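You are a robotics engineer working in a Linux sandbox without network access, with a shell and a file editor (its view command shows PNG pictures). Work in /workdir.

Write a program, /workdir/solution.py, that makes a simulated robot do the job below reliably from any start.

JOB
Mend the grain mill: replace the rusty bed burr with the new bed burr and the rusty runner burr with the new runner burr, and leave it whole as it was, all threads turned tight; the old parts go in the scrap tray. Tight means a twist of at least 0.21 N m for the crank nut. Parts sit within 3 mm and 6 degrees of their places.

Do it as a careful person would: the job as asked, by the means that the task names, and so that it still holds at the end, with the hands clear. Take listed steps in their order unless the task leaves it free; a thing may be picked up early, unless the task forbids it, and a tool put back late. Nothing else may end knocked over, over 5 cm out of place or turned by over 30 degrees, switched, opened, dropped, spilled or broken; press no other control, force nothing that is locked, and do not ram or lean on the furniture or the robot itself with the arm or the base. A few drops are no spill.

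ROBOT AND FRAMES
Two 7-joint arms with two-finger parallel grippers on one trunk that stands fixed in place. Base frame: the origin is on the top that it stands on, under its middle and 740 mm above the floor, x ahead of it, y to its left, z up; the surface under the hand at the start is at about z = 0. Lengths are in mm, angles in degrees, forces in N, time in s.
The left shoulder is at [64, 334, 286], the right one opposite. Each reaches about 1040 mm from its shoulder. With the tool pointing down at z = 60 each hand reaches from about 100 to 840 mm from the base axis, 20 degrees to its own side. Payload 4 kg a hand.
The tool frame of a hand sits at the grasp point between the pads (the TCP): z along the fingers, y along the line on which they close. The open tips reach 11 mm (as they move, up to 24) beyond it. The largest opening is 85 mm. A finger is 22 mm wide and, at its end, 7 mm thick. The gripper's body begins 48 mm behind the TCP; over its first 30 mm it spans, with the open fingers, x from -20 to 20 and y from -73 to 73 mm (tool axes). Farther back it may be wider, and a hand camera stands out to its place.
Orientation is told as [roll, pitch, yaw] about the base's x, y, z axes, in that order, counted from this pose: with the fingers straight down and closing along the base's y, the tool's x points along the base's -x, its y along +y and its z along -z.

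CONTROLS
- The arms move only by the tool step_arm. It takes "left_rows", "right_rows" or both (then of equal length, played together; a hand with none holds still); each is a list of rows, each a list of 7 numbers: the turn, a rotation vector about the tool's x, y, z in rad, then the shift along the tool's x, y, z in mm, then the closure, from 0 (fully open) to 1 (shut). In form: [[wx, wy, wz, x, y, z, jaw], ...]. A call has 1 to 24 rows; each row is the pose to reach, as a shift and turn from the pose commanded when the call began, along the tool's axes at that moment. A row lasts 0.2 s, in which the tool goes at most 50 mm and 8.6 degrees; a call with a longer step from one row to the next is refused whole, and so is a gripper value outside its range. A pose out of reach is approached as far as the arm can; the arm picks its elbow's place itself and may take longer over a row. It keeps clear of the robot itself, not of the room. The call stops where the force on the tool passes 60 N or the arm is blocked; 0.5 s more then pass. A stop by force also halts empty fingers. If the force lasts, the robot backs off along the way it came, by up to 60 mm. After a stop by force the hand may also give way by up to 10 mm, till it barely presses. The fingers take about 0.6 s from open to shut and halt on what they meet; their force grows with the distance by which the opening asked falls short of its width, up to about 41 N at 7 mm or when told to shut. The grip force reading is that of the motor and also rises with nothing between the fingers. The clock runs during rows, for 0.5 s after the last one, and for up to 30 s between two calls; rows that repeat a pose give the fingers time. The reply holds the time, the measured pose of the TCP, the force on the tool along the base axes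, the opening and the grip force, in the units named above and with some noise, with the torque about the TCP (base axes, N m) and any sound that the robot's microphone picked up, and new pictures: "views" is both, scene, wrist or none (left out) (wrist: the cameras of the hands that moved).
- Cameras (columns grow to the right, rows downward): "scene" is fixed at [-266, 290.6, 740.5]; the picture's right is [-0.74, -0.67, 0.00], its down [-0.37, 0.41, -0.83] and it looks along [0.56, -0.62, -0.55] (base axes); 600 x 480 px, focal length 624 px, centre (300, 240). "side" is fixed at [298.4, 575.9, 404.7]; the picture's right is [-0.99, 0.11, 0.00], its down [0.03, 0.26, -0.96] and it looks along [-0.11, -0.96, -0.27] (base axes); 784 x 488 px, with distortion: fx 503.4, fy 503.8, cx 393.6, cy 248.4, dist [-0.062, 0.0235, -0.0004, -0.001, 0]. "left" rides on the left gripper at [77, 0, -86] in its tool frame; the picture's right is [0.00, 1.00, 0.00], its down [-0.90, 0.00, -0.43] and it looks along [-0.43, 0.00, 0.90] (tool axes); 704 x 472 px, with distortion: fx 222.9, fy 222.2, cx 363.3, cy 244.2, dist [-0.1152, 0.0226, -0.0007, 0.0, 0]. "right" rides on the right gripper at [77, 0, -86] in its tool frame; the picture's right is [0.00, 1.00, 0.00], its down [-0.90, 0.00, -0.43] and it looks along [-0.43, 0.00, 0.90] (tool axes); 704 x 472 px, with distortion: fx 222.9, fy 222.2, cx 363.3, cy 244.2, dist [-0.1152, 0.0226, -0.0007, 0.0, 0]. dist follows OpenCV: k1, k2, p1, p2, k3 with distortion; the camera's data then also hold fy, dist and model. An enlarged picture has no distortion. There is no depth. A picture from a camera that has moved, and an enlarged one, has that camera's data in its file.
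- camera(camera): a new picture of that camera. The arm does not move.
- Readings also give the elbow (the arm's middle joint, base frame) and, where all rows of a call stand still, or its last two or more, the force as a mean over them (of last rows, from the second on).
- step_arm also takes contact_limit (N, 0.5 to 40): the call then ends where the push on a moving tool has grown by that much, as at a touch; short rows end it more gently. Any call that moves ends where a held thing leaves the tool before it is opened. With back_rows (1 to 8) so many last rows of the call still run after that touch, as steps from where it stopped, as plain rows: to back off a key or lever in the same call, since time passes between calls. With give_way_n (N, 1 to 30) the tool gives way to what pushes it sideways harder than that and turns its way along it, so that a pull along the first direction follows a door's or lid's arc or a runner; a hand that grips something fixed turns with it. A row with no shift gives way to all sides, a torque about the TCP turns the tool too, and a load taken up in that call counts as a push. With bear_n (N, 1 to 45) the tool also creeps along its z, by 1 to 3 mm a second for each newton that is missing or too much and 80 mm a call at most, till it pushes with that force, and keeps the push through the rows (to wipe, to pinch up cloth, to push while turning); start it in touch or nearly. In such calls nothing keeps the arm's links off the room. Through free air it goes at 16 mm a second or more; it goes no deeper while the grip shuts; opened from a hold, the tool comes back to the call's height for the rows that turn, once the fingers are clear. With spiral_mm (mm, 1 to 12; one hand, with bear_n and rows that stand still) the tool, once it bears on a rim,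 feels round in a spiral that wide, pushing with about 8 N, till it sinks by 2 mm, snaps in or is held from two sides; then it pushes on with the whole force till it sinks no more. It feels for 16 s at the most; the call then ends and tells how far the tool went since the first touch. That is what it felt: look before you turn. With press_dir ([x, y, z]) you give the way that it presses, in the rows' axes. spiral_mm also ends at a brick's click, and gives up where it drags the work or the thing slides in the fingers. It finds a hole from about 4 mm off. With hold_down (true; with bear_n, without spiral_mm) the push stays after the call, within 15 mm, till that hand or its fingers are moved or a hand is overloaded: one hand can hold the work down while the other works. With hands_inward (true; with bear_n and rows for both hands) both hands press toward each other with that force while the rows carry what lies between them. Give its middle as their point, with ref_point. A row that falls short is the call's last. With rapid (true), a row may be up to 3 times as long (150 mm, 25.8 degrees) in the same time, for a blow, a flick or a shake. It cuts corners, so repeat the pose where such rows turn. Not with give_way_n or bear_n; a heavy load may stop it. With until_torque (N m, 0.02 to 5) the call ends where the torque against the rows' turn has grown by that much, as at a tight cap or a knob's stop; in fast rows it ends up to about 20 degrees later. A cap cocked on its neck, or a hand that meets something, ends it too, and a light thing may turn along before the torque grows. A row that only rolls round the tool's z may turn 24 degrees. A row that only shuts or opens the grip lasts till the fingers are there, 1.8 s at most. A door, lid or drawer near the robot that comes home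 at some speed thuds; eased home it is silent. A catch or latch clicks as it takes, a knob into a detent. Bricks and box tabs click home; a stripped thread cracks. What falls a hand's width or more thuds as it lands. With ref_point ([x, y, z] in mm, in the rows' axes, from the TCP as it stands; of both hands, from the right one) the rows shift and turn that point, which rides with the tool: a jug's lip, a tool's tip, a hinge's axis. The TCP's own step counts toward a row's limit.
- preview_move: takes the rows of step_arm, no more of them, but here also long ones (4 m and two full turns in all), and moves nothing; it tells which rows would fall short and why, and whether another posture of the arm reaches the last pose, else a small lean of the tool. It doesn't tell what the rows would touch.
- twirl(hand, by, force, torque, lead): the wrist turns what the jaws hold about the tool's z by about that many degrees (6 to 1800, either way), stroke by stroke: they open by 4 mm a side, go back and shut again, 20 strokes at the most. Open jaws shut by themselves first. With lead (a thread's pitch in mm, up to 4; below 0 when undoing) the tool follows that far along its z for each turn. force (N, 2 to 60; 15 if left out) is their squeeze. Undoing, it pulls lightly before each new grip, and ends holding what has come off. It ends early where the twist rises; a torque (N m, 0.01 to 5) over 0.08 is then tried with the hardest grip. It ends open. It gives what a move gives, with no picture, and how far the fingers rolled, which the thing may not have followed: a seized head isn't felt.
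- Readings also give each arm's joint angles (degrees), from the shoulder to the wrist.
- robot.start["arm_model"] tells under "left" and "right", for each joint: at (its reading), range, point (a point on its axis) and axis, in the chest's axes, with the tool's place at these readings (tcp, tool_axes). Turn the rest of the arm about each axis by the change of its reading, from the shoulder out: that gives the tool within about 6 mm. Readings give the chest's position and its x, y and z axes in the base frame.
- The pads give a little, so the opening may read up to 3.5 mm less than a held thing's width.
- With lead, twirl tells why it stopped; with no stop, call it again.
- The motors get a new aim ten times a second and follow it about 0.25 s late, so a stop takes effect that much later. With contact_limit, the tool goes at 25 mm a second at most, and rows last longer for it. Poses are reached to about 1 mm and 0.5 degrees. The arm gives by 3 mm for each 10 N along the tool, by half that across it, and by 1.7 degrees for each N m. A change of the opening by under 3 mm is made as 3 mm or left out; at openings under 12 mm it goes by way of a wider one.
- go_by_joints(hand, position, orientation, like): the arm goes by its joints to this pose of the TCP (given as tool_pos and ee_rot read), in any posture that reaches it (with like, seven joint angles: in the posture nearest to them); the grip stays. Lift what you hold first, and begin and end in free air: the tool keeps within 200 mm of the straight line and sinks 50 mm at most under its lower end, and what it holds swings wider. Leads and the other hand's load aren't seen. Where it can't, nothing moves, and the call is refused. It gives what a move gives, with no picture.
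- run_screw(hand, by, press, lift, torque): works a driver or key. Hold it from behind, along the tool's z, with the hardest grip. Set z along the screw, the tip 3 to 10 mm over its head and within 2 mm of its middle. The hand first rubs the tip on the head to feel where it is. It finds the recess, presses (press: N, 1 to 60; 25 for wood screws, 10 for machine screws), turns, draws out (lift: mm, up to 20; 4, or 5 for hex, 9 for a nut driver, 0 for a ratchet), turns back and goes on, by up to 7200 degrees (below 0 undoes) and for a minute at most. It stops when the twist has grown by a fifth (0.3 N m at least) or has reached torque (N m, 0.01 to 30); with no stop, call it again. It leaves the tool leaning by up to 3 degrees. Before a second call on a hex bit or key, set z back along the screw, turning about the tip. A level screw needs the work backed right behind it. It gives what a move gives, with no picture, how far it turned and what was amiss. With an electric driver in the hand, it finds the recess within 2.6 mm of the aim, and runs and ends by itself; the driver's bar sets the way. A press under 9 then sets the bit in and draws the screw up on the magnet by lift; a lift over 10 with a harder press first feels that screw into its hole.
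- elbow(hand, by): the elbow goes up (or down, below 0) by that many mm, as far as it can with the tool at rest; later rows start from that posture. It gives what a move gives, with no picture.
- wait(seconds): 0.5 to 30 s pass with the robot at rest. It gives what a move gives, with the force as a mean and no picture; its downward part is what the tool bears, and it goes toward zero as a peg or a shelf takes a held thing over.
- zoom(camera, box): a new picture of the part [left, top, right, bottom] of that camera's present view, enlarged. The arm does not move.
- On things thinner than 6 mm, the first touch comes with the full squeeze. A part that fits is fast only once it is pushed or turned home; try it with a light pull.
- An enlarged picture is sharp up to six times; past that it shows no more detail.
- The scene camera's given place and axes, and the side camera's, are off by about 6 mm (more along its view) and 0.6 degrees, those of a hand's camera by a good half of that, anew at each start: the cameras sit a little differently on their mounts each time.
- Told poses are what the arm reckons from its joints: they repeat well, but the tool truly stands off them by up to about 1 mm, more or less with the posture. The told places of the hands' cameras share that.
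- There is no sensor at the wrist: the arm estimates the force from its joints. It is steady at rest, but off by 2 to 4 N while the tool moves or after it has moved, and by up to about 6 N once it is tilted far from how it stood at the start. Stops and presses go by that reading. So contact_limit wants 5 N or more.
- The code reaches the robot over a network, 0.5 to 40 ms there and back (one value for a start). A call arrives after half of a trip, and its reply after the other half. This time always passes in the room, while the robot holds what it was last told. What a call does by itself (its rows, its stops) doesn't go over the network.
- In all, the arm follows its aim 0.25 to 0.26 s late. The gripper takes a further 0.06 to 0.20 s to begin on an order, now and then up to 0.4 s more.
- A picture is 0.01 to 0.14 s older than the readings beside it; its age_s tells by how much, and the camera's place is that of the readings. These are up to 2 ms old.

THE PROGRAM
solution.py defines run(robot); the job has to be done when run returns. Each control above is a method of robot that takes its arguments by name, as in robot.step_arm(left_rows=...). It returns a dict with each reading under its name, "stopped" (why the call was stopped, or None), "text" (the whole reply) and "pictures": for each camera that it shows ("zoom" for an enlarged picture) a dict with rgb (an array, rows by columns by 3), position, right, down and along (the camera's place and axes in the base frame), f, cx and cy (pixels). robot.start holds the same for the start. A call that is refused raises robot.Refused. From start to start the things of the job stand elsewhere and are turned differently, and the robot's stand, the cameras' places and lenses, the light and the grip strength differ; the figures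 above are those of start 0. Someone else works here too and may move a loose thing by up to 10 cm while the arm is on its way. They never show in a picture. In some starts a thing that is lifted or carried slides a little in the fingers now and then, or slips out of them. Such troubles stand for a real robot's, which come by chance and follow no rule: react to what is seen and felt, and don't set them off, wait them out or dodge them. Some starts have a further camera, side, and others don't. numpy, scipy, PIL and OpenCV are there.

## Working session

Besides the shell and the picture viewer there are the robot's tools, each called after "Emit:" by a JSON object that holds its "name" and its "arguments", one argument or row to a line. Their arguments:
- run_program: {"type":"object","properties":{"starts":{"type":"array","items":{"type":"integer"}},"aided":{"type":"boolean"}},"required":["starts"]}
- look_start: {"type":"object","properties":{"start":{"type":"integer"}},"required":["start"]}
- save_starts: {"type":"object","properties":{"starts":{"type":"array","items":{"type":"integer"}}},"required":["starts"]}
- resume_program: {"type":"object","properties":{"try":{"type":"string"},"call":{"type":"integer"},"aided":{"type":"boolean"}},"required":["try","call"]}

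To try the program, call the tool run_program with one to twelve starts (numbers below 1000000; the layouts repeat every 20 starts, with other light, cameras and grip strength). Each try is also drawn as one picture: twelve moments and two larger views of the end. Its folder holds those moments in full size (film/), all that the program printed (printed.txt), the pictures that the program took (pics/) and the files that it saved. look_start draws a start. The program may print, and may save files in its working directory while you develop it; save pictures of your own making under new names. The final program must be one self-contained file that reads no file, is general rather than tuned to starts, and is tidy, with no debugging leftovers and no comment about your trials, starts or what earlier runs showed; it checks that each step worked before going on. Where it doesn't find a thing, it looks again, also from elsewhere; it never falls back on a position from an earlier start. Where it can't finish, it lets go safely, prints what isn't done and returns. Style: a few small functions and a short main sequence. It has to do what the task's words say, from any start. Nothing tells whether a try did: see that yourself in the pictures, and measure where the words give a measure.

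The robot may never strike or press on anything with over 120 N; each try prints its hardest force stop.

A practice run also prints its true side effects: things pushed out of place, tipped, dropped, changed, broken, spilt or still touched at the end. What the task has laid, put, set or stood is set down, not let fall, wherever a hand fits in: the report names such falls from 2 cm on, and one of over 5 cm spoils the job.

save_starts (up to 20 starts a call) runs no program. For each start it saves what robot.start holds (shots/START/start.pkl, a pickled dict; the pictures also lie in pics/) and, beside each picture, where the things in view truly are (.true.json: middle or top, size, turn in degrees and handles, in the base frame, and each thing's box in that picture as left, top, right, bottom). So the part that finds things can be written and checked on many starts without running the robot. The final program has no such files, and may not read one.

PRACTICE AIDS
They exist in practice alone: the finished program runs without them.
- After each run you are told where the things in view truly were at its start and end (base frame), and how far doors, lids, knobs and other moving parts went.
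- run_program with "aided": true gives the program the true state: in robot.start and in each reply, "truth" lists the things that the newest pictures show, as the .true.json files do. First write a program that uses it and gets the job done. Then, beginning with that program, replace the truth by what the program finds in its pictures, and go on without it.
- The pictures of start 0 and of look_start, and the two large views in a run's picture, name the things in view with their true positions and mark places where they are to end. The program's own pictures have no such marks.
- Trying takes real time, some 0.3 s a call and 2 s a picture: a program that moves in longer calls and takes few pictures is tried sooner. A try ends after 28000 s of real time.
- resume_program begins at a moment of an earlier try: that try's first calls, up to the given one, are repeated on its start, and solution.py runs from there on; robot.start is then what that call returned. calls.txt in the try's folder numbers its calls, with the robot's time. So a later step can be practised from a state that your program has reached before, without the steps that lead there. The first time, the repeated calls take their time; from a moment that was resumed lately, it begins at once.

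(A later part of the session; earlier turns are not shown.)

```bash
cd /workdir && wc -l src/*.py && cat src/f_bench.py
```

```text
   93 src/a_base.py
   48 src/a_dev.py
   99 src/b_vision.py
  183 src/c_fit.py
  206 src/d_parts.py
  154 src/e_arm.py
  287 src/f_bench.py
  527 src/g_handle.py
  234 src/h_job.py
 1831 total
# ---------------------------------------------------------------- the bench

@dataclass
class Bench:
    """What is known of the table and the things on it."""
    left: Arm
    right: Arm
    nut: Part = field(default_factory=crank_nut)
    crank: Part = field(default_factory=mill_crank)
    hopper: Part = field(default_factory=mill_hopper)
    old_runner: Part = field(default_factory=lambda: runner_burr("rusty runner burr", "rust"))
    old_bed: Part = field(default_factory=lambda: bed_burr("rusty bed burr", "rust"))
    new_runner: Part = field(default_factory=lambda: runner_burr("new runner burr", "steel"))
    new_bed: Part = field(default_factory=lambda: bed_burr("new bed burr", "steel"))
    mill: np.ndarray = None
    tray: np.ndarray = None
    bare: np.ndarray = None                         # map of where the table is known to be free
    others: list = field(default_factory=list)      # obstacles that the job has no use for

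    @property
    def parts(self):
        return [self.nut, self.crank, self.hopper, self.old_runner, self.old_bed, self.new_runner, self.new_bed]

    @property
    def table(self):
        """Map of how far the table reaches from the mill that is bolted to it."""
        return (GRID_X < self.mill[0, 3] + 440) & (abs(GRID_Y - self.mill[1, 3]) < 590)

    def seat(self, part):
        return pose(self.mill[:3, 3] + part.seat_z * UP, part.yaw)

    def on_spindle(self, where):
        return gap(where, self.mill) < 6 and lean_of(where) < 7

    def central(self, poses):
        """Less for places far from the mill, from which a part might roll off the table."""
        return np.interp([gap(where, self.mill) for where in poses], [300, 600], [1, 0.35])[:, None]

    def fixtures(self):
        return placed(np.eye(4), TRUNK_SOLIDS) + self.others

    def obstacles(self, but=None):
        found = self.fixtures() + placed(self.mill, MILL_SOLIDS)
        found += placed(self.tray, TRAY_SOLIDS) if self.tray is not None else []
        known = [part for part in self.parts if part.pose is not None and not part.missing and part is not but]
        found += [solid for part in known for solid in bounds(part)]
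        return pared(found, but.hull(but.pose)) if but and but.underside(but.pose) < 3 else found

    def comfort(self, arm, part, width, tools, floor=0.0):
        """How well each tool pose suits taking or leaving a part that rests at this height; 0 if it does not."""
        balls, result = hand_balls(width + 16), np.zeros(len(tools))
        radii = balls[:, 3] + 17 * (balls[:, 3] > 40)   # fittings stand out from the wrist
        lowest = (tools[:, 2, :3] @ balls[:, :3].T + tools[:, 2, 3:] - radii).min(1) - floor
        fine = np.flatnonzero((lowest > 0.3) & (abs(tools[:, 2, 1]) < 0.42))
        reach = np.minimum(arm.reach(tools[fine]), arm.reach(pose(110 * UP) @ tools[fine]))
        fine, reach = fine[reach > 3], reach[reach > 3]
        solids = [solid for solid in self.obstacles(part) if solid[5] > floor + 1]
        room = in_batches(partial(clearance, balls=balls, obstacles=solids), tools[fine])
        margin = np.min([reach, room, 25 * lowest[fine] - 5], 0)
        extra = np.minimum(room, 60) / 20 + reach / 30 - 8 * tools[fine, 2, 2]
        result[fine] = (margin > 3) * (np.minimum(margin, 25) + extra)
        return result


def load_balls(arm, tools):
    """The hand and what it holds as balls, for a way through these tool poses."""
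    if not arm.part:
        return hand_balls(arm.opening)
    load = arm.part.balls(arm.hold)
    if max(lean_of(tool @ arm.hold) for tool in tools) > 20:
        load[:, 4] = load[:, 3]
    return np.vstack([hand_balls(arm.width), load])


def detours(arm, target):
    """Lists of poses to go by, with their costs: up, across and down, with the hand leaning or set upright."""
    ends = []
    for end in (arm.polar(arm.tool), arm.polar(target)):
        raised = [(lift, end + [0, 0, lift, 0, 0, 0]) for lift in (0, 20, 50, 90, 140, 200, 270)]
        upright = [(lift + 60, [top, top * [1, 1, 1, 1, 0, 0]]) for lift, top in raised[2::2] if np.hypot(*end[4:]) > 5]
        ends.append([(lift, [top]) for lift, top in raised] + upright)
    for (up, first), (down, last) in product(*ends):
        halfway = (first[-1] + last[-1]) / 2
        nearer, neutral = halfway * [1, 0.8, 1, 1, 1, 1], (-55 * arm.sign, 400, 300, halfway[3])
        for cost, via in ((0, []), (30, [nearer]), (250, [neutral])):
            yield up + cost + down, first + via + last[::-1]


def routes(bench, arm, target):
    """Ways to a pose, each with its room and its margin of reach; best first."""
    start, obstacles, found = arm.tool, [], []
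    top = shifted(start, 270 * UP)[None]
    for solid in bench.obstacles(arm.part):
        overlap = max(4 - clearance(top, load_balls(arm, top), [solid])[0], 0)    # that rising would not end
        obstacles.append((*solid[:4], solid[4] - overlap, *solid[5:]))
    if gap(start, target) > 80 or start[:3, 2] @ target[:3, 2] < 0.9:
        obstacles.append((0, 0, 999, 999, 0, 70, 0))    # keep above low things that were not noticed
    for cost, detour in sorted(detours(arm, target), key=lambda way: way[0]):
        corners = [arm.from_polar(*corner) for corner in detour]
        poses = np.array(arm.path([corners[0], *corners], 20.0))
        room = min(clearance(poses, load_balls(arm, corners), obstacles).min(), 20)
        reach = np.clip(arm.reach(poses).min(), -24, 3)
        corners = [corner for corner in corners if min(abs(corner - end).max() for end in (start, target)) > 0.01]
        found.append((room + reach / 2 - cost / 100, corners, room, reach))
        if room == 20 and reach == 3:
            break
    return [route[1:] for route in sorted(found, key=lambda route: -route[0])]


def travel(bench, arm, target):
    """Take the hand to a pose by the best way that the arm can follow, and keep its elbow up."""
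    if arm.reading["t"] > TIME_LIMIT:
        raise Hopeless("the time is up")

    def will_do(corners, room, reach):
        return room > 14 and reach == 3 and not arm.refused or room > 0 and arm.can_follow(*corners, target)
    ways = routes(bench, arm, target)[:20:4]
    corners = next((way for way in ways if will_do(*way)), ways[0])[0]
    LOG("travel room %.0f reach %.0f via" % next(w[1:] for w in ways if w[0] is corners), [round(c[2, 3]) for c in corners])  # DEV
    arm.parked = False
    if arm.move(*corners, target, stride=30.0 if arm.part else 40.0):
        arm.straighten()
        arm.refused.append(target)
        raise Failed(f"the {arm.side} arm was held up on its way")
    if abs(np.sin(np.radians(arm.read("joint angles")[1:3])).prod()) > 0.4:
        arm.call("elbow", hand=arm.side, by=250)


def can_reach(bench, arm, tool):
    """Whether the arm can come down to a tool pose."""
    above = shifted(tool, 90 * UP)
    corners, room, _ = routes(bench, arm, above)[0]
    if room > 0 and arm.can_follow(*corners, above, tool):
        return True
    arm.refused.append(tool)
    return False


def best_in_reach(bench, arm, scores, *tools):
    """Index of the best score whose tool poses the arm can get to, or None."""
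    for _ in range(25):
        worth = scores * np.prod([arm.trust(some) for some in tools], 0)
        at = np.unravel_index(worth.argmax(), worth.shape)
        if worth[at] < 2:
            break
        LOG("try %.1f" % worth[at], *[np.round(arm.polar(some[at])) for some in tools])  # DEV
        if all(can_reach(bench, arm, some[at]) for some in tools):
            return at
    return None


def hover(bench, arm, point, views=()):
    """Bring the camera to where it sees a point, from another side than in those views; tells whether it can."""
    ahead, balls, obstacles = bearing(point - arm.shoulder), hand_balls(85), bench.obstacles()
    tools = np.array([pose(point * [1, 1, 0], ahead + turn) @ tool_pose([-back, side, z], 0, tilt)
                      for z in (250, 320, 400) for back, tilt in ((40, 0), (130, 20), (-60, 0), (220, 35))
                      for turn in (0, -45, 45, -85, 85) for side in (0, -140, 140)])
    rays = carried(tools, balls[:1, :3])[:, 0] - point
    rays /= np.linalg.norm(rays, axis=1, keepdims=True)
    lines = point + rays[:, None] * np.arange(65, 200, 15)[:, None]
    hidden = ((beside(lines, obstacles) < 10) & (lines[..., 2:] < np.array(obstacles)[:, 5])).any((1, 2))
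    earlier = [(view.position - point) / np.linalg.norm(view.position - point) for view in views]
    novelty = np.min([np.full(len(tools), 0.6), *(np.linalg.norm(rays - ray, axis=1) for ray in earlier)], 0)
    room = np.minimum(clearance(tools, balls, obstacles), arm.reach(tools))
    worth = np.minimum(room, 20) + 15 * ~hidden + 20 * novelty - np.arange(len(tools)) / 30
    at = best_in_reach(bench, arm, (room > 8) * worth, tools)
    if at is not None:
        arm.opening = 85.0
        travel(bench, arm, tools[at])
    return at is not None


def park(bench, arm):
    if not arm.parked:
        travel(bench, arm, arm.from_polar(*PARKING[arm.side]))
        arm.unfold(*PARKING[arm.side])
        arm.parked = True


# ---------------------------------------------------------------- the first look round

PARKING = {"left": (45, 300, 450), "right": (-95, 300, 450)}
LOOKOUTS = [(-45, 280, 420), (0, 330, 400), (-70, 480, 400), (-35, 480, 400)]


def find(arm, views, name, marks, yaws, enough):
    """Where a thing stands; looks again from elsewhere till it shows."""
    for lookout in (None, *LOOKOUTS[1:]):
        if lookout:
            arm.straighten()
            arm.unfold(*lookout)
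            views.append(arm.look())
        score, where = match(views, marks, yaws, agree=2)
        LOG(name, "%.2f" % score, P(where))  # DEV
        if score > enough:
            return where
    raise Failed(f"the {name} was not found")


def calibrate(bench, views):
    """Look at the spindle's tip from several sides to learn both its place and the camera's error."""
    arm, tip, seen = bench.left, pose(bench.mill[:3, 3] + TIP_Z * UP), []
    outline, ahead = np.vstack([TIP, circle(4.3, 0), circle(14.3, 0)]), bearing(tip[:3, 3] - arm.shoulder)
    for turn, tilt, back, z in ((0, 0, 40, 330), (75, 0, 0, 250), (45, 30, 0, 270), (0, 0, 70, 250), (-75, 0, 0, 250)):
        travel(bench, arm, tool_pose(bench.mill[:3, 3] - back * unit(ahead + turn) + z * UP, ahead + turn, tilt))
        views.append(arm.look())
        view = arm.zoom(tip[None, :3, 3], 32)
        score, found = fit(view, outline, tip, 16)
        if score > 0.25:
            tip = fit(view, TIP, found, 1)[1]
            seen.append((view, view.project(tip[:3, 3])))
        LOG("cal %.2f" % score, P(tip))  # DEV
    if len(seen) < 4:
        raise Failed("the crank nut was not found on the mill")

    def misses(x):
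        off = [(View(view.picture, x[:6]).project(x[6:]) - pixel) / view.scale(x[6:]) for view, pixel in seen]
        return np.concatenate([np.ravel(off) / 0.25, x[:3] / 3.5, x[3:6] / 0.35, [(x[8] - TIP_Z) / 0.7]])
    solved = least_squares(misses, np.r_[np.zeros(6), tip[:3, 3]], loss="soft_l1").x
    LOG("calib", np.round(solved, 2), np.round(misses(solved)[:-7] * .25, 2))  # DEV
    arm.mount, bench.mill[:2, 3] = solved[:6], solved[6:8]


def note_mill(bench, views):
    """Note how the mill and its crank are turned, to put all back that way."""
    yaws = np.arange(-180, 180, 1.0)
    bars = np.array([[bench.mill[:3, 3] + r * unit(yaw) + 169 * UP for r in range(40, 70, 3)] for yaw in yaws])
    dark = sum(view.shows("black", bars).mean(1) for view in views)
    crank_yaw = bearing(sum(unit(yaw) for yaw in yaws[dark > 0.9 * dark.max()]))
    ways = (bench.mill, bench.mill @ pose([0, 0, 0], 90))
    plates = [fit(views[0], box(120, 128, PLATE_Z, count=20), way, 2, 12) for way in ways]
    bench.mill = pose(bench.mill[:3, 3], yaw_of(max(plates, key=lambda plate: plate[0])[1]))
    LOG("crank yaw %.1f plate %.1f" % (crank_yaw, yaw_of(bench.mill)), [round(p[0], 2) for p in plates])  # DEV
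    for part in bench.parts:
        part.yaw = yaw_of(bench.mill) if part in (bench.old_bed, bench.new_bed) else crank_yaw
        if part not in (bench.new_bed, bench.new_runner):
            part.pose = bench.seat(part)


def find_new_burrs(bench, views):
    """The two steel discs, told apart by a close look at one."""
    first = match(views, DISC_MARKS, agree=3)
    second = match(views, DISC_MARKS, allowed=~around(first[1], 50), agree=3)
    LOG("discs %.2f %.2f" % (first[0], second[0]), P(first[1]), P(second[1]))  # DEV
    burrs = [bench.new_bed, bench.new_runner]
    hover(bench, bench.left, first[1][:3, 3])
    views.append(bench.left.look())
    fits = [sight(bench.left, burr, first[1], 12) for burr in burrs]
    if fits[1][0] > fits[0][0]:
        burrs.reverse(), fits.reverse()
    burrs[0].pose, burrs[0].missing = fits[0][1], fits[0][0] < GOOD_FIT
    burrs[1].pose, burrs[1].missing = second[1], second[0] < 0.6


def note_table(bench, views):
    """Find the tray, the leaflet, the new burrs and whatever else stands on the table."""
    bench.tray = find(bench.left, views, "scrap tray", TRAY_MARKS, range(0, 180, 10), 0.7)
    score, leaflet = match(views, LEAFLET_MARKS, range(-30, 31, 3), agree=2)
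    LOG("leaflet %.2f" % score, P(leaflet))  # DEV
    bench.others = placed(leaflet, LEAFLET_SOLIDS) if score > 0.5 else []
    find_new_burrs(bench, views)
    solid = [np.max([cv2.blur(view.plane("table", z), (3, 3)) for view in views], 0) < 0.6 for z in (0, 25, 50, 75)]
    known = bench.obstacles() + placed(bench.tray, TRAY_INSIDE)
    unknown = solid[0] & solid[1] & (beside(GRID, known).min(2) > 12)
    count, labels = cv2.connectedComponents(cv2.morphologyEx(unknown.astype(np.uint8), cv2.MORPH_OPEN, np.ones((7, 7))))
    for blob in (labels == k for k in range(1, count)):
        middle, radius = cv2.minEnclosingCircle(GRID[blob][:, :2].astype(np.float32))
        if radius < 90 and solid[0][around(pose([*middle, 0]), radius + 25) & ~blob].mean() < 0.35:
            bench.others.append((*middle, 0, 0, radius, 25 * sum(level[blob].mean() > 0.3 for level in solid) + 10, 0))
            LOG("other", np.round(bench.others[-1]))  # DEV
    own = [around(part.pose, 45) for part in (bench.new_bed, bench.new_runner) if not part.missing]
    bench.bare = np.any([~solid[0], *own], 0) & bench.table
    SAVE("bare.png", bench.bare)  # DEV


def survey(bench):
    views = [arm.view(arm.lens) for arm in (bench.right, bench.left)]
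    bench.right.unfold(*PARKING["right"])
    bench.right.parked = True
    bench.left.unfold(*LOOKOUTS[0])
    views.append(bench.left.look())
    bench.mill = find(bench.left, views, "mill", MILL_MARKS, range(-45, 45, 9), 0.55)
    calibrate(bench, views)
    views[1:] = [View(view.picture, bench.left.mount) for view in views[1:]]
    note_mill(bench, views[-5:])
    note_table(bench, views)
```

```bash
cd /workdir && cat src/h_job.py
```

```text
# ---------------------------------------------------------------- the crank nut

PITCH = 1.25
THREAD = 7.5        # how far the nut rises till it is off
STROKE = 170.0


def nut_rise(bench):
    return max(bench.nut.pose[2, 3] - bench.nut.seat_z, 0)


def nut_grip(bench, turn):
    """The grip on the nut with the hand turned from straight ahead."""
    heading = bearing(bench.mill[:3, 3] - bench.left.shoulder) + turn - yaw_of(bench.nut.pose)
    return bench.nut.handles[0].grips(headings=[heading], tilts=[0])[0]


def roll(arm, angle, rise, **options):
    """Roll the hand clockwise about its own axis."""
    count = int(abs(angle) / 24) + 1
    turn, shift, jaw = np.radians(angle) / count, -rise / count, 1 - arm.opening / 85
    return arm.step([[0, 0, turn * k, 0, 0, shift * k, jaw] for k in range(1, count + 1)], **options)


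def stroke(bench, angle, **options):
    """Take the nut anew and turn it along its thread, clockwise by angle; tells whether it was stopped."""
    arm, nut, turn = bench.left, bench.nut, np.sign(angle) * STROKE / 2
    width, grip = nut.handles[0].width, nut_grip(bench, turn)
    if arm.part:
        arm.part = None
        arm.grip(width + 10)
        roll(arm, arm.polar(arm.tool)[3] - turn, (nut.pose @ grip)[2, 3] - arm.tool[2, 3])
        arm.settle(nut.pose @ grip)
        held = clasp(arm, nut, width)
    else:
        arm.opening = width + 16
        travel(bench, arm, shifted(nut.pose @ grip, 35 * UP))
        held = close_on(arm, nut, width, grip)
    if not held:
        nut.lose(nut.pose, "is not on the spindle")
    rise = nut_rise(bench)
    stopped = roll(arm, angle, max(-PITCH * angle / 360, -rise), **options)
    rise = np.clip(rise - PITCH * (turn - arm.polar(arm.tool)[3]) / 360, 0, THREAD)
    nut.pose = shifted(bench.seat(nut), rise * UP)
    LOG("rise %.2f" % rise)  # DEV
    return stopped


def comes_free(arm):
    """Try the held nut with a light pull."""
    tool, before = arm.tool, arm.read("contact_force")[2]
    arm.move(shifted(tool, 4 * UP), shifted(tool, 4 * UP))
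    LOG("pull %.1f" % (arm.read("contact_force")[2] - before))  # DEV
    if arm.read("contact_force")[2] - before > -5:
        return True
    arm.move(tool)
    return False


def unscrew(bench):
    for _ in range(28):
        stroke(bench, -STROKE)
        if nut_rise(bench) > THREAD - 0.01 and comes_free(bench.left):
            return lift_clear(bench, bench.left)
    raise Failed("the crank nut does not come off")


def is_tight(bench):
    """Turn the held nut on till the fingers slide round it, then measure the twist that it bears."""
    arm = bench.left
    stroke(bench, 45)
    arm.part, arm.opening = None, 45.0
    arm.call("twirl", hand=arm.side, by=90, force=60, torque=0.27, lead=PITCH)
    tight = "torque asked" in (arm.reading["stopped"] or "")
    arm.rise(40)
    return tight


def screw_on(bench):
    for _ in range(28):
        near = nut_rise(bench) < 1.5
        stopped = stroke(bench, STROKE, **({"until_torque": 0.35} if near else {}))
        if (stopped or nut_rise(bench) == 0) and is_tight(bench):
            bench.nut.pose = bench.seat(bench.nut)
            return
    raise Failed("the crank nut does not get tight")


# ---------------------------------------------------------------- the steps of the job

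def fetch(bench, part):
    """Bring a part, with either hand and any grip, nearer to standing where the left hand takes it well."""
    hands = ((bench.left, bench.right), (bench.right, bench.left))
    for (arm, other), spread in product(hands, (ANYWHERE,) if lean_of(part.pose) > 45 else (NEARBY, ANYWHERE)):
        park(bench, other)
        for attitudes in ways_up(bench, part, part.pose):
            goals = free_places(bench, arm, part, attitudes, spread)
            if any(take(bench, arm, part, handle, handle.tilts, goals) for handle in part.handles):
                return lay_aside(bench, arm, goals)
    for arm, other in hands if part.underside(part.pose) < 20 else ():
        park(bench, other)
        nudge(bench, arm, part)
    raise Failed(f"the {part.name} is out of reach")


def pick_up(bench, part, goals):
    """Get a part into the left hand so that it can be left at one of the goals."""
    for _ in range(7):
        park(bench, bench.right)
        if lean_of(part.pose) < 5 and take(bench, bench.left, part, part.handles[0], part.tilts, goals):
            return
        fetch(bench, part)
    raise Failed(f"the {part.name} cannot be taken as it must")


def take_off(bench, part):
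    """Take a part off the mill and stand it on the table."""
    for _ in range(7):
        if lean_of(part.pose) < 5 and part.pose[2, 3] < 3:
            return
        if not bench.on_spindle(part.pose):
            fetch(bench, part)
            continue
        goals = free_places(bench, bench.left, part)
        if part is bench.nut:
            unscrew(bench)
        else:
            pick_up(bench, part, goals)
        lay_aside(bench, bench.left, goals)
    raise Failed(f"the {part.name} does not stand on the table")


def scrap(bench, part):
    """Put a part into the tray."""
    goals = tray_places(bench, part)
    if (abs(part.hull(np.linalg.inv(bench.tray) @ part.pose)[:, :2]) > [101, 61]).any():
        pick_up(bench, part, goals)
        lay_in_tray(bench, bench.left)


def mount(bench, part):
    """Put a part on its seat in the mill."""
    arm = bench.left
    pick_up(bench, part, seats(bench, part))
    put_on(bench, arm)
    if part is bench.crank:
        square_up(arm)
    let_go(arm, TIP_Z + 20 - part.seat_z - part.handles[0].tip_z)
    seat = pose(bench.seat(part)[:3, 3], yaw_of(part.pose))
    score, found = sight(arm, part, seat, 3, 8)
    part.pose = pose(seat[:3, 3], yaw_of(found))
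    if score < GOOD_FIT:
        part.lose(seat, "is not on its seat")


def fasten(bench, nut):
    """Put the nut on the spindle and turn it tight."""
    if not bench.on_spindle(nut.pose):
        pick_up(bench, nut, seats(bench, nut))
        put_on(bench, bench.left, THREAD)
        nut.pose = shifted(bench.seat(nut), THREAD * UP)
    screw_on(bench)


def put_down_anywhere(bench, arm):
    """Put the held part on the table as near to upright as can be, or else back where it lay."""
    part = arm.part
    travel(bench, arm, arm.from_polar(-30 * arm.sign, 350, 330))
    arm.refused.clear()
    choices = [free_places(bench, arm, part, attitudes, spread)
               for attitudes in ways_up(bench, part, part.pose) for spread in (NEARBY, ANYWHERE)]
    lay_aside(bench, arm, *choices, [part.pose] if part.underside(part.pose) < 3 else [])


def empty_hands(bench):
    """After a mishap, put down whatever is held."""
    for arm in (bench.left, bench.right):
        if arm.slipped:
            free_fingers(arm)
        elif arm.part and bench.on_spindle(arm.tool @ arm.hold) and arm.part.underside(arm.tool @ arm.hold) < TIP_Z:
            part = arm.part
            part.pose, part.missing = arm.tool @ arm.hold, True
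            free_fingers(arm)
        elif arm.part:
            put_down_anywhere(bench, arm)


def persist(bench, action, *parts):
    """Do a step, starting it anew after a mishap."""
    for attempt in range(12):
        try:
            empty_hands(bench)
            if any(part.missing for part in parts):
                search(bench, *parts)
            elif attempt and bench.mill is not None:
                park(bench, bench.left)
            return action(bench, *parts)
        except Failed as mishap:
            print(mishap)
            LOG("MISHAP", mishap)  # DEV
    raise Hopeless("it keeps going wrong")


def give_up(bench):
    """Put down whatever is held and draw the hands back."""
    try:
        empty_hands(bench)
    except (Failed, Hopeless):
        for arm in (bench.left, bench.right):
            if arm.part or arm.slipped:
                free_fingers(arm)


def run(robot):
    bench = Bench(Arm(robot, "left"), Arm(robot, "right"))
    steps = [(take_off, bench.nut), (take_off, bench.crank), (take_off, bench.hopper),
             (scrap, bench.old_runner), (scrap, bench.old_bed),
             (mount, bench.new_bed), (mount, bench.new_runner),
             (mount, bench.hopper), (mount, bench.crank), (fasten, bench.nut)]
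    try:
        persist(bench, survey)
        while steps:
            STAGE(bench, *steps[0])  # DEV
            persist(bench, *steps[0])
            steps.pop(0)
            bench.left.refused.clear()
        bench.left.rise(60)
        EXTRA(bench.left)  # DEV
        print("the mill is mended")
    except Hopeless as trouble:
        print(f"{trouble}; not done:", ", ".join(f"{action.__name__} {part.name}" for action, part in steps))
        EXTRA(bench.left)  # DEV
        give_up(bench)
    print("t", bench.left.reading["t"])  # DEV
```

```bash
cd /workdir && cat src/g_handle.py
```

```text
# ---------------------------------------------------------------- finding and taking a part

GOOD_FIT = 0.25     # of an outline where the part is expected
SEARCH_SPOTS = [(0, 0, 0), (170, -330, 0), (100, 250, 0), (-60, -300, 0), (330, 200, 0)]    # from the mill


def sight(arm, part, guess, span, turn=None):
    """Fit a part's outline to a close picture: its score and pose."""
    view = arm.zoom(apply(guess, part.outline[:, :3]), span + 4)
    if view is None:
        return 0.0, guess
    score, found = fit(view, part.outline, guess, span, min(part.period / 2, 45 if turn is None else turn))
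    LOG("sight", part.name, "%.2f" % score, P(found), TRUE(part))  # DEV
    OVER(view, part.outline, found, part.name + " %.2f" % score, guess, arm)  # DEV
    return score, found


def check_hold(arm):
    """See how the held part sits, as it may have slid down between the fingers; tells whether it shows."""
    part, guess = arm.part, arm.tool @ arm.hold
    view = arm.zoom(apply(guess, part.outline[:, :3]), 12)
    fits = [fit(view, part.outline, shifted(guess, -drop * UP), 6) for drop in np.arange(0, 10, 1.5)]
    worth = [score - 0.02 * (guess - found)[2, 3] - min(gap(guess, found) / 10, 0.4) ** 2 for score, found in fits]
    score, found = fit(view, part.outline, fits[np.argmax(worth)][1], 1.5, min(part.period / 2, 6))
    LOG("hold", part.name, "%.2f" % score, np.round((found - guess)[:3, 3], 1), np.round(worth, 2), TRUE(part))  # DEV
    OVER(view, part.outline, found, part.name + " %.2f" % score, guess, arm)  # DEV
    if score > GOOD_FIT:
        arm.hold = np.linalg.inv(arm.tool) @ found
    return score > GOOD_FIT


def look_past_hand(arm):
    """A picture that ends at the hand's own fingertips."""
    view = arm.look()
    view.rgb = view.rgb[:int(view.project(apply(arm.tool, np.array([12.0, 0, 12])))[1])]
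    return view


def in_the_clear(view, heights, z):
    """Map of where a view shows a level, with none of the mapped heights before or behind it."""
    cells = GRID + z * UP
    rays = (view.position - cells) / (view.position[2] - z)
    levels = np.arange(0, view.position[2] - 40, 10)
    clear = [read_map(heights, cells + rays * (level - z)) <= level for level in levels]
    return np.all(clear, 0) * view.sample(np.ones(view.rgb.shape[:2]), view.project(cells))


def patches(bench, part, views, z):
    """Map of how plainly a level shows a patch of the part's colour and size, apart from the known things."""
    known = bench.obstacles() + placed(bench.tray, TRAY_INSIDE * (part.colour == "steel"))
    heights = ((beside(GRID, known) < 5) * np.float32(known)[:, 5]).max(2) * (z < PLATE_Z)
    clear = [in_the_clear(view, heights, z) for view in views]
    shown = sum(weight * view.plane(part.colour, z) for weight, view in zip(clear, views))

    def share(shape):
        kernel = shape(*np.meshgrid(*[np.arange(-36, 37) * CELL] * 2)).astype(float)
        return cv2.filter2D(shown, -1, kernel) / (cv2.filter2D(sum(clear), -1, kernel) + 0.7 * kernel.sum())
    return share(ring(0, 0.8 * part.radius)) - share(ring(1.8 * part.radius, 1.8 * part.radius + 12))


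def leads(bench, part, views, tried):
    """Up to two new places worth a close look, on the table or on the mill: their promise, middle and floor."""
    floors, on_mill = np.array([0, PLATE_Z, 160]), around(bench.mill, 75) & ~around(bench.mill, 30)
    levels = floors + part.middle[2] + 5
    weights = [bench.table & around(part.pose, 110 * len(views)), *[0.5 * on_mill * (len(views) > 2)] * 2]
    promise = np.array([weight * patches(bench, part, views, z) for weight, z in zip(weights, levels)])
    for _ in range(2):
        for point in tried:
            promise[abs(levels - point[2]) < 40] *= ~around(pose(point), 30)
        k, *cell = np.unravel_index(promise.argmax(), promise.shape)
        if promise.max() > 0.12:
            tried.append(GRID[tuple(cell)] + levels[k] * UP)
            yield promise.max(), tried[-1], floors[k]


def teeth(views, bed):
    """How plainly the top of a bed burr at this pose shows its 24 teeth; middling if no view faces it."""
    rings = apply(bed, np.array([unit(np.arange(360)).T * radius + 12 * UP for radius in (19, 21, 23, 25)]))
    shades = [np.log(view.sample(view.rgb, view.project(rings)) + 10).mean((0, 2))
              for view in views if (view.position - bed[:3, 3]) @ bed[:3, 2] > 70]
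    return max((abs(np.fft.rfft(shade))[22:27].max() for shade in shades), default=1.5)


def settled(bench, part, where, views):
    """A fitted pose, set straight where the part must be lying flat or sitting on the spindle."""
    if part in (bench.old_bed, bench.new_bed):
        ways = (where, where @ part.handles[1].foot)
        LOG("teeth", [(round(lean_of(way)), round(teeth(views, way), 1)) for way in ways])  # DEV
        where = min(ways, key=lean_of) if part is bench.old_bed else max(ways, key=partial(teeth, views))
    if lean_of(where) < 7:
        where = pose(where[:3, 3], yaw_of(where if part.period else part.pose))
        if bench.on_spindle(where):
            where[:2, 3] = bench.mill[:2, 3]
    drop = min(np.array([0, BASE_Z, PLATE_Z, part.seat_z]) - part.underside(where), key=abs)
    return shifted(where, drop * (abs(drop) < 3) * UP)


def possible(bench, part, where, views):
    """Whether a fit can be the part, and not the burr under its seat, a shadow or a picture on the leaflet."""
    if gap(where, bench.mill) < 12 and where[2, 3] < part.seat_z - 6:
        return False
    if part is bench.crank and all(view.shows("wood", apply(where, KNOB)).mean() < 0.05 for view in views):
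        return False
    return beside(apply(where, part.middle), bench.fixtures()).min() > 0


def examine(bench, part, point, floor):
    """Look at a point from three sides: how well the part fits there, in whatever attitude, and its pose."""
    arm, views = bench.left, []
    park(bench, bench.right)
    for _ in range(3):
        if hover(bench, arm, point, views):
            views += filter(None, [arm.zoom(point[None], np.linalg.norm(part.shell - part.middle, axis=1).max() + 30)])
    if len(views) < 2:
        return 0.0, part.pose
    score, found = fit_freely(views, part, point, floor)
    EXAMINED(bench, part, point, floor, views, score, found)  # DEV
    return score if possible(bench, part, found, views) else 0.0, settled(bench, part, found, views)


def see_tray(bench, view, enough):
    """Note where the tray stands now; tells whether it shows well enough for that."""
    score, tray = fit(view, TRAY_RIM, bench.tray, 105, 15)
    steel = view.shows("steel", apply(tray, TRAY_RIM[None, :, :3] * 0.7)).mean()
    LOG("tray again %.2f steel %.2f" % (score, steel), P(tray))  # DEV
    if min(score, steel) > enough:
        bench.tray = tray
    return min(score, steel) > enough


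def rounds(bench, part):
    """Sets of leads: from where the part was last believed to be, from round the mill, then from all over."""
    arm, views, tried = bench.left, [], []
    seat = [(0.4, apply(bench.seat(part), part.middle) + 8 * UP, part.seat_z)]
    early, late = (seat, []) if gap(part.pose, bench.mill) < 30 else ([], seat)
    yield early
    for spot in (part.pose[:3, 3] * [1, 1, 0], *(bench.mill[:3, 3] + SEARCH_SPOTS)):
        for _ in range(2):
            hover(bench, arm, spot, views[-1:])
            views.append(look_past_hand(arm))
            see_tray(bench, views[-1], 0.52)
            SEARCHED(bench, part, views[-1])  # DEV
        yield chain(leads(bench, part, views, tried), late if len(views) == 2 else [])


def search(bench, part):
    """Find a missing part; a poorer fit will do once nothing better has shown from several sides."""
    best, where = 0.0, None
    park(bench, bench.right)
    for enough, some in zip((0.43, 0.39, 0.35, 0.33, 0.32, 0.31, 0.3), rounds(bench, part)):
        for promise, point, floor in some:
            LOG("likely", part.name, "%.2f" % promise, np.round(point), TRUE(part))  # DEV
            score, found = examine(bench, part, point, floor)
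            if score + promise / 4 > best:
                best, where = score + promise / 4, found
            if best > 0.43:
                break
        if best > enough:
            part.pose, part.missing = where, False
            return
    raise Hopeless(f"the {part.name} was not found")


def comforts(bench, arm, part, width, poses, grips):
    """How well each grip (columns) suits taking or leaving a part at each of these equally high poses (rows)."""
    poses, floor = np.array(poses), part.underside(poses[0])
    batches = [(some[:, None] @ grips).reshape(-1, 4, 4) for some in np.array_split(poses, len(poses) // 50 + 1)]
    return np.hstack([bench.comfort(arm, part, width, tools, floor) for tools in batches]).reshape(len(poses), -1)


def plan_grip(bench, arm, part, width, grips, goals):
    """The best grip by which a part can be taken and left at one of the goals, or None."""
    taking = comforts(bench, arm, part, width, [part.pose], grips)[0]
    grips, taking = grips[taking > 0], taking[taking > 0]
    if not len(grips) or not goals:
        return None
    ends, leaving = np.array(goals)[:, None] @ grips, comforts(bench, arm, part, width, goals, grips)
    LOG("plan", part.name, arm.side, "grips", len(grips), "pairs", (leaving > 0).sum())  # DEV
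    scores = (leaving > 0) * bench.central(goals) * (np.minimum(taking, leaving) + 0.2 * (taking + leaving))
    at = best_in_reach(bench, arm, scores, np.broadcast_to(part.pose @ grips, ends.shape), ends)
    return None if at is None else grips[at[1]]


def clasp(arm, part, width):
    """Shut the fingers on a part; tells whether it is held."""
    arm.grip(width - 10)
    if not arm.feels(width):
        return False
    arm.part, arm.width, arm.hold = part, width, np.linalg.inv(arm.tool) @ part.pose
    return True


def close_on(arm, part, width, grip):
    """Come down round a part and grip it; tells whether it is held."""
    tool = part.pose @ grip
    touched = arm.move(tool, stride=5, contact_limit=8)
    if not touched or arm.tool[2, 3] < tool[2, 3] + 3:
        arm.settle(shifted(tool, (arm.tool[2, 3] + 1.5 - tool[2, 3]) * touched * UP))
        if clasp(arm, part, width):
            arm.hold[1, 3] = np.linalg.inv(grip)[1, 3]
            return True
        arm.grip(width + 16)
    arm.refused.append(tool)
    arm.rise(part.height + 20)
    return False


def lift_clear(bench, arm):
    """Raise the held part off the spindle or whatever it lies on."""
    where = arm.tool @ arm.hold
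    rise = TIP_Z + 10 - where[2, 3] if bench.on_spindle(where) else 30
    if rise > 3 and arm.rise(rise):
        raise Failed(f"the {arm.part.name} is stuck")


def take(bench, arm, part, handle, tilts, goals):
    """Pick a part up so that it can be left at one of the goals; tells whether the arm can."""
    for _ in range(4):
        grip = plan_grip(bench, arm, part, handle.width, handle.grips(tilts=tilts), goals)
        if grip is None:
            return False
        known, seated = part.pose, bench.on_spindle(part.pose)
        across, height = (known @ grip)[:3, 1], max(TIP_Z + 20 - known[2, 3] - handle.tip_z, 30) if seated else 80
        above = pose(height * (UP - across[2] * across))
        arm.opening = handle.width + 16
        travel(bench, arm, above @ known @ grip)
        score, found = sight(arm, part, known, *((3, 8) if seated else (12, 45) if lean_of(known) < 5 else (5, 4)))
        if score > GOOD_FIT:
            part.pose = shifted(found, known[:3, 3] - found[:3, 3]) if seated else found
        elif not seated and lean_of(known) < 5:
            part.lose(known, "is not where it was")
        if gap(known, part.pose) < 8 and abs(wrap(yaw_of(known) - yaw_of(part.pose))) < 10:
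            arm.move(above @ part.pose @ grip)
            if close_on(arm, part, handle.width, grip):
                lift_clear(bench, arm)
                return True
    part.lose(part.pose, "could not be gripped")


def let_go(arm, rise):
    part, arm.part = arm.part, None
    part.pose = arm.tool @ arm.hold
    arm.grip(arm.width + 16)
    arm.rise(rise)


def free_fingers(arm):
    """Set down whatever is between the fingers right where it is, open them and draw back."""
    arm.part, arm.slipped = None, False
    arm.grip(arm.opening)
    if arm.read("grip_width") > arm.opening + 2:
        arm.move(shifted(arm.tool, (20 - arm.tool[2, 3]) * UP), stride=5, contact_limit=6)
    arm.grip(arm.width + 16)
    arm.rise(80)


# ---------------------------------------------------------------- laying a part down

UPRIGHT = (np.eye(4),)
LEFT_FRONT = np.array([250.0, 100, 0])  # where the left hand works best
NEAREST, NEARBY, ANYWHERE = 0, 15, 99   # by how much a spot may be worse than the best


def ways_up(bench, part, where):
    """The attitudes in which to put down a part that lies so: a quarter turn nearer to upright, or else the same."""
    spins = range(0, 360, 180 if part is bench.crank else 60)
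    sides = [pose([0, 0, 0], roll=90) @ pose([0, 0, 0], spin) for spin in spins]
    same = [shifted(where, -where[:3, 3])]
    return [sides, same] if lean_of(where) > 150 else [UPRIGHT, same] if lean_of(where) > 45 else [UPRIGHT]


def free_room(bench, part, points):
    """Level distance from a 2-D array of points to all that is not known to be bare table."""
    bare = cv2.distanceTransform(bench.bare.astype(np.uint8), cv2.DIST_L2, 5) * CELL
    return np.minimum(read_map(bare, points), beside(points, bench.obstacles(part)).min(2))


def free_spots(bench, arm, part, size, spread):
    """Bare spots near the mill, off the way to the tray, where this arm and the left one work with ease."""
    spots, shunned = GRID[::10, ::10].reshape(-1, 3), bench.fixtures() + placed(bench.tray, TRAY_INSIDE)
    room = np.min([free_room(bench, part, spots[None])[0], beside(spots, shunned).min(1) - 35, spots[:, 0] - 40], 0)
    spots, room = spots[room > size + 14], room[room > size + 14]
    if not len(spots):
        raise Failed(f"there is no room for the {part.name}")
    grips = part.handles[0].grips(headings=range(0, 360, 20), tilts=part.tilts[-1:] if arm is bench.left else (0, 20))
    ease = [np.sort(comforts(bench, hand, part, part.handles[0].width, [*map(pose, spots)], grips))[:, -5:].mean(1)
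            for hand in {arm, bench.left}]
    distance = np.linalg.norm(spots - bench.mill[:3, 3], axis=1)
    worth = 1.5 * np.min(ease, 0) + np.minimum(room - size, 40) / 2 - distance / 12
    chosen = []
    for k in np.argsort(-worth):
        if worth[k] >= worth.max() - spread and all(np.linalg.norm(spots[k] - spot) > 80 for spot in chosen):
            chosen.append(spots[k])
    return chosen[:30]


def onward_ease(bench, part, poses):
    """How well the left hand can go on with a part from each of these poses: to mount it or to turn it further up."""
    if lean_of(poses[0]) < 45:
        handle = part.handles[0]
        return comforts(bench, bench.left, part, handle.width, poses, handle.grips(tilts=part.tilts[-1:])).max(1)
    goals = free_places(bench, bench.left, part, ways_up(bench, part, poses[0])[0], ANYWHERE)
    ease = np.zeros(len(poses))
    for handle in part.handles:
        grips = handle.grips()
        leaving = comforts(bench, bench.left, part, handle.width, goals, grips).max(0)
        taking = comforts(bench, bench.left, part, handle.width, poses, grips[leaving > 0])
        ease = np.maximum(ease, np.minimum(taking, leaving[leaving > 0]).max(1, initial=0))
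    return np.minimum(ease, 25)


def free_places(bench, arm, part, attitudes=UPRIGHT, spread=NEAREST):
    """Poses for a part on the table, from which the left hand can take it again and go on with it."""
    size = 40 if lean_of(attitudes[0]) > 45 or part is bench.crank else part.radius
    turns = [pose([0, 0, 0], yaw) @ attitude for attitude in attitudes for yaw in range(0, 360, 20)]
    hulls = carried(np.array(turns), part.shell)
    offsets = (hulls.min(1) + hulls.max(1) * [1, 1, 0]) / [2, 2, 1]
    goals = np.array([shifted(turn, spot - offset) for spot in free_spots(bench, arm, part, size, spread)
                      for turn, offset in zip(turns, offsets)])
    ease = onward_ease(bench, part, goals) - 99 * (free_room(bench, part, carried(goals, part.shell[::2])).min(1) < 10)
    return list(goals[ease >= min(0.7 * ease.max(), ease.max())])


def tray_places(bench, part):
    """Poses in the tray: its far end for the tall runner, any free spot for the bed."""
    away = np.sign((bench.tray[:3, 3] - bench.left.shoulder) @ bench.tray[:3, 0])
    along = (32, 55) if part is bench.old_runner else (-64, -55, -40, -20, 40, 55, 64)
    spots = apply(bench.tray, np.array([[away * u, v, 4] for u in along for v in (0, -16, 16)]))
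    room = beside(spots, bench.obstacles(part)).min(1)
    spots = spots[room > min(part.radius + 9, room.max() - 3)]
    return [pose(spot, yaw) for spot in spots for yaw in range(0, 360, 30)]


def best_goal(bench, arm, *choices):
    """The goal at which the arm can best leave what it holds, from the first list that has one."""
    for goals in filter(None, choices):
        tools = np.array(goals) @ np.linalg.inv(arm.hold)
        scores = bench.comfort(arm, arm.part, arm.width, tools, arm.part.underside(goals[0]) - 1)
        at = best_in_reach(bench, arm, scores * bench.central(goals)[:, 0], tools)
        if at is not None:
            return goals[at[0]]
    raise Failed(f"the {arm.part.name} cannot be brought to its place")


def stand_off(bench, arm, goal, z, back):
    """Hold the part at a height, short of its goal where there is room, so that the camera sees both."""
    tool = shifted(goal, (z - arm.part.underside(goal)) * UP) @ np.linalg.inv(arm.hold)
    tools = np.array([shifted(tool, -back * k * unit(tool_angles(tool)[0])) for k in (1, 0.7, 0.4, 0)])
    room = np.minimum(clearance(tools, hand_balls(arm.width), bench.obstacles(arm.part)), 4 * arm.reach(tools))
    travel(bench, arm, tools[(np.minimum(room, 20) * arm.trust(tools).round()).argmax()])


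def lower(bench, arm, goal):
    """Set the held part down at a goal; tells whether nothing was in the way."""
    part, tipped = arm.part, lean_of(arm.part.pose) > 45
    travel(bench, arm, shifted(goal @ np.linalg.inv(arm.hold), 40 * UP))
    if not tipped:
        check_hold(arm)
    tool = goal @ np.linalg.inv(arm.hold)
    touched = arm.move(shifted(tool, -8 * UP), stride=5, contact_limit=6)
    LOG("set down at", P(arm.tool @ arm.hold), "short %.1f" % (arm.tool[2, 3] - tool[2, 3]))  # DEV
    if not touched or arm.tool[2, 3] > tool[2, 3] + (25 if tipped else 9):     # a tipped part sags in the fingers
        arm.refused.append(tool)
        arm.rise(40)
        return False
    let_go(arm, 70)
    score, part.pose = sight(arm, part, goal, 10, 10)
    if tipped or score < GOOD_FIT:
        score, part.pose = examine(bench, part, apply(goal, part.middle), 0)
    if score < GOOD_FIT:
        part.lose(goal, "is not where it was put")
    return True


def looks_bare(bench, arm, goal):
    """Look past the held part at its goal; a hand that leans far cannot see it and has to feel."""
    if abs(tool_angles(goal @ np.linalg.inv(arm.hold))[1]) > 40 or lean_of(goal) > 45:
        return True
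    stand_off(bench, arm, goal, 110, arm.part.radius + 14)
    view, spot = arm.look(), apply(goal, arm.part.core[None]) * [1, 1, 0]
    LOG("spot wood %.2f black %.2f" % (view.shows("wood", spot).mean(), view.shows("black", spot).mean()))  # DEV
    return (view.shows("wood", spot) + view.shows("black", spot)).mean() > 0.4     # the hand and the crank are black


def lay_aside(bench, arm, *choices):
    """Put the held part on the table, at a goal from the first list that has one in reach."""
    goal = best_goal(bench, arm, *choices)
    if not looks_bare(bench, arm, goal) or not lower(bench, arm, goal):
        bench.bare &= ~around(goal, 40)
        raise Failed(f"something lies where the {arm.part.name} was to go")


def lay_in_tray(bench, arm):
    """See where the tray stands now, and set the held part down in it."""
    for z, back in ((140, 110), (250, 140)):
        stand_off(bench, arm, best_goal(bench, arm, tray_places(bench, arm.part)), z, back)
        if see_tray(bench, arm.look(), 0.3) and lower(bench, arm, best_goal(bench, arm, tray_places(bench, arm.part))):
            return
    raise Failed("no free place was found in the scrap tray")


def can_slide(bench, part, shift):
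    """Whether a part can go so far over the table, if need be along something, without taking the tray with it."""
    track = part.hull(part.pose) + np.outer([0, 0.3, 0.6, 1], shift)[:, None]
    rooms = beside(track, bench.obstacles(part)).min((1, 2))
    in_tray = beside(track[:, track[0, :, 2] < 20], placed(bench.tray, TRAY_INSIDE)) < 0
    return rooms.min() > min(rooms[0], 0) - 15 and (in_tray == in_tray[0]).all()


def pushes(bench, arm, part):
    """Pushes along the table with shut fingers: for each its worth and the hand's first and last pose.

    Where there is no room behind the part, the fingers come down on it and drag it.
    """
    balls, others = hand_balls(0), bench.obstacles(part)
    body, middle = part.balls(part.pose), apply(part.pose, part.core).mean(0) * [1, 1, 0]
    fingers = Handle(0, 0).grips(headings=range(0, 360, 30), tilts=(-30, -15, 0, 15, 30))
    for way, length in product(unit(np.arange(0, 360, 15)).T, (40, 70)):
        along, aside = np.array([way, np.cross(UP, way)]) @ (body[:, :3] - middle).T
        rears = np.where(abs(aside) < body[:, 3] + 7, along - body[:, 3], 0)
        room = min(free_room(bench, part, part.hull(part.pose)[None] + length * way).min(), 50)
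        gain = room + length / 7 * way @ unit(bearing(LEFT_FRONT - middle))
        for back in (-22, -12, 10, 22, 40) if can_slide(bench, part, length * way) else ():
            height = part.underside(part.pose) + 3 if back > 0 else body[rears.argmin(), 2]
            first, halfway, last = (pose(middle + (rears.min() + by) * way + height * UP) @ fingers
                                    for by in np.linspace(-back, length - min(back, 7), 3))
            margin = np.min([clearance(first, balls, bench.obstacles() if back > 0 else others), arm.reach(first),
                             clearance(halfway, balls, others), clearance(last, balls, others),
                             arm.reach(pose(90 * UP) @ last)], 0)
            at = margin.argmax()
            yield (margin[at] > 1) * (30 + gain + min(margin[at], 10) + 30 * (back > 0)), first[at], last[at]


def press_down(arm, force, rows=None, **options):
    down = (-UP @ arm.tool[:3, :3]).tolist()
    arm.step(rows or arm.rows([arm.tool] * 5), bear_n=force, press_dir=down, **options)


def nudge(bench, arm, part):
    """Push a part that no grip suits to where there is more room, in a way not yet tried; it is missing after that."""
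    worth, firsts, lasts = map(np.array, zip((0, arm.tool, arm.tool), *pushes(bench, arm, part)))
    at = best_in_reach(bench, arm, worth * unlike(firsts, part.pushed), firsts, lasts)
    if at is None:
        return
    first, shift = firsts[at], (lasts - firsts)[at][:3, 3]
    part.pushed.append(first)
    arm.opening = 0.0
    travel(bench, arm, shifted(first, 90 * UP))
    if not arm.move(first, stride=5, contact_limit=8):
        arm.move(shifted(arm.tool, shift), stride=5, contact_limit=16)
    elif arm.tool[2, 3] < first[2, 3] + np.ptp(part.hull(part.pose)[:, 2]) / 2 + 5:
        press_down(arm, 8, arm.rows([shifted(arm.tool, share * shift) for share in np.linspace(-0.2, 1, 24).clip(0)]))
    arm.rise(90)
    LOG("nudged by", np.round(shift), arm.side, "at z %.0f" % first[2, 3], "from", P(part.pose))  # DEV
    part.lose(shifted(part.pose, shift * 0.7), "had to be pushed clear")


# ---------------------------------------------------------------- putting a part on the spindle

def seats(bench, part):
    """Where a part may go; the crank has to suit the runner's square as it stands."""
    if part is bench.crank:
        return [bench.seat(part) @ pose([0, 0, 0], wrap(yaw_of(bench.new_runner.pose) - part.yaw, 90))]
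    step = 10 if part is bench.nut else part.period or 360
    return [bench.seat(part) @ pose([0, 0, 0], yaw) for yaw in range(0, 360, step)]


def aim(bench, arm, goal):
    """Measure the held part against the spindle's tip: the tool pose that puts it at its goal."""
    part = arm.part
    stand_off(bench, arm, goal, TIP_Z + 10, part.radius + 14)
    if not check_hold(arm):
        raise Failed(f"the {part.name} has shifted in the fingers")
    tip = pose(bench.mill[:3, 3] + TIP_Z * UP)
    view = arm.zoom(tip[None, :3, 3], 14)
    score, tip = fit(view, TIP, tip, 2.5)
    LOG("tip %.2f" % score, np.round(tip[:2, 3] - bench.mill[:2, 3], 2))  # DEV
    if score > 0.4:
        goal = shifted(goal, (tip[:3, 3] - goal[:3, 3]) * [1, 1, 0])
    return goal @ np.linalg.inv(arm.hold)


def swung(arm, yaw):
    """The tool pose that turns the held part about its own axis."""
    middle = (arm.tool @ arm.hold)[:3, 3]
    return pose(middle, yaw) @ pose(-middle) @ arm.tool


def slide_on(arm, tool):
    """Lower the held part along the spindle to this tool pose; tells whether it got there."""
    def short():
        return arm.tool[2, 3] - tool[2, 3]
    above = shifted(tool, short() * UP)
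    arm.move(above, stride=20)
    arm.settle(above)
    for _ in range(4):
        arm.move(shifted(arm.tool, -(short() + 4) * UP), stride=5, contact_limit=8)
        LOG("short %.1f" % short())  # DEV
        if short() < 1.5:
            return True
        before = short()
        press_down(arm, 10, spiral_mm=2.5)
        LOG("after spiral short %.1f" % short())  # DEV
        if short() > before - 2 and arm.part.period:
            press_down(arm, 8, arm.rows([swung(arm, yaw) for yaw in (1.5, 3, 4.5, 3, 0, -1.5, -3, -4.5, -3, 0)]))
            LOG("after wiggle short %.1f" % short())  # DEV
        if short() < 1.5 or short() > before - 2:
            return short() < 4.5    # whatever could catch it lies higher than that
    return False


def put_on(bench, arm, rest=0.0):
    """Put the held part on the spindle, down to rest above its seat."""
    for _ in range(2):
        goal = best_goal(bench, arm, seats(bench, arm.part))
        if slide_on(arm, shifted(aim(bench, arm, goal), rest * UP)):
            return
        lift_clear(bench, arm)
    raise Failed(f"the {arm.part.name} does not go on")


def square_up(arm):
    """Turn the seated part that is still held to how it was."""
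    score, found = sight(arm, arm.part, arm.tool @ arm.hold, 3, 8)
    off = wrap(arm.part.yaw + 1 - yaw_of(found), arm.part.period)
    if score > GOOD_FIT and abs(off) > 1.5:
        arm.move(swung(arm, off), stride=5)
```

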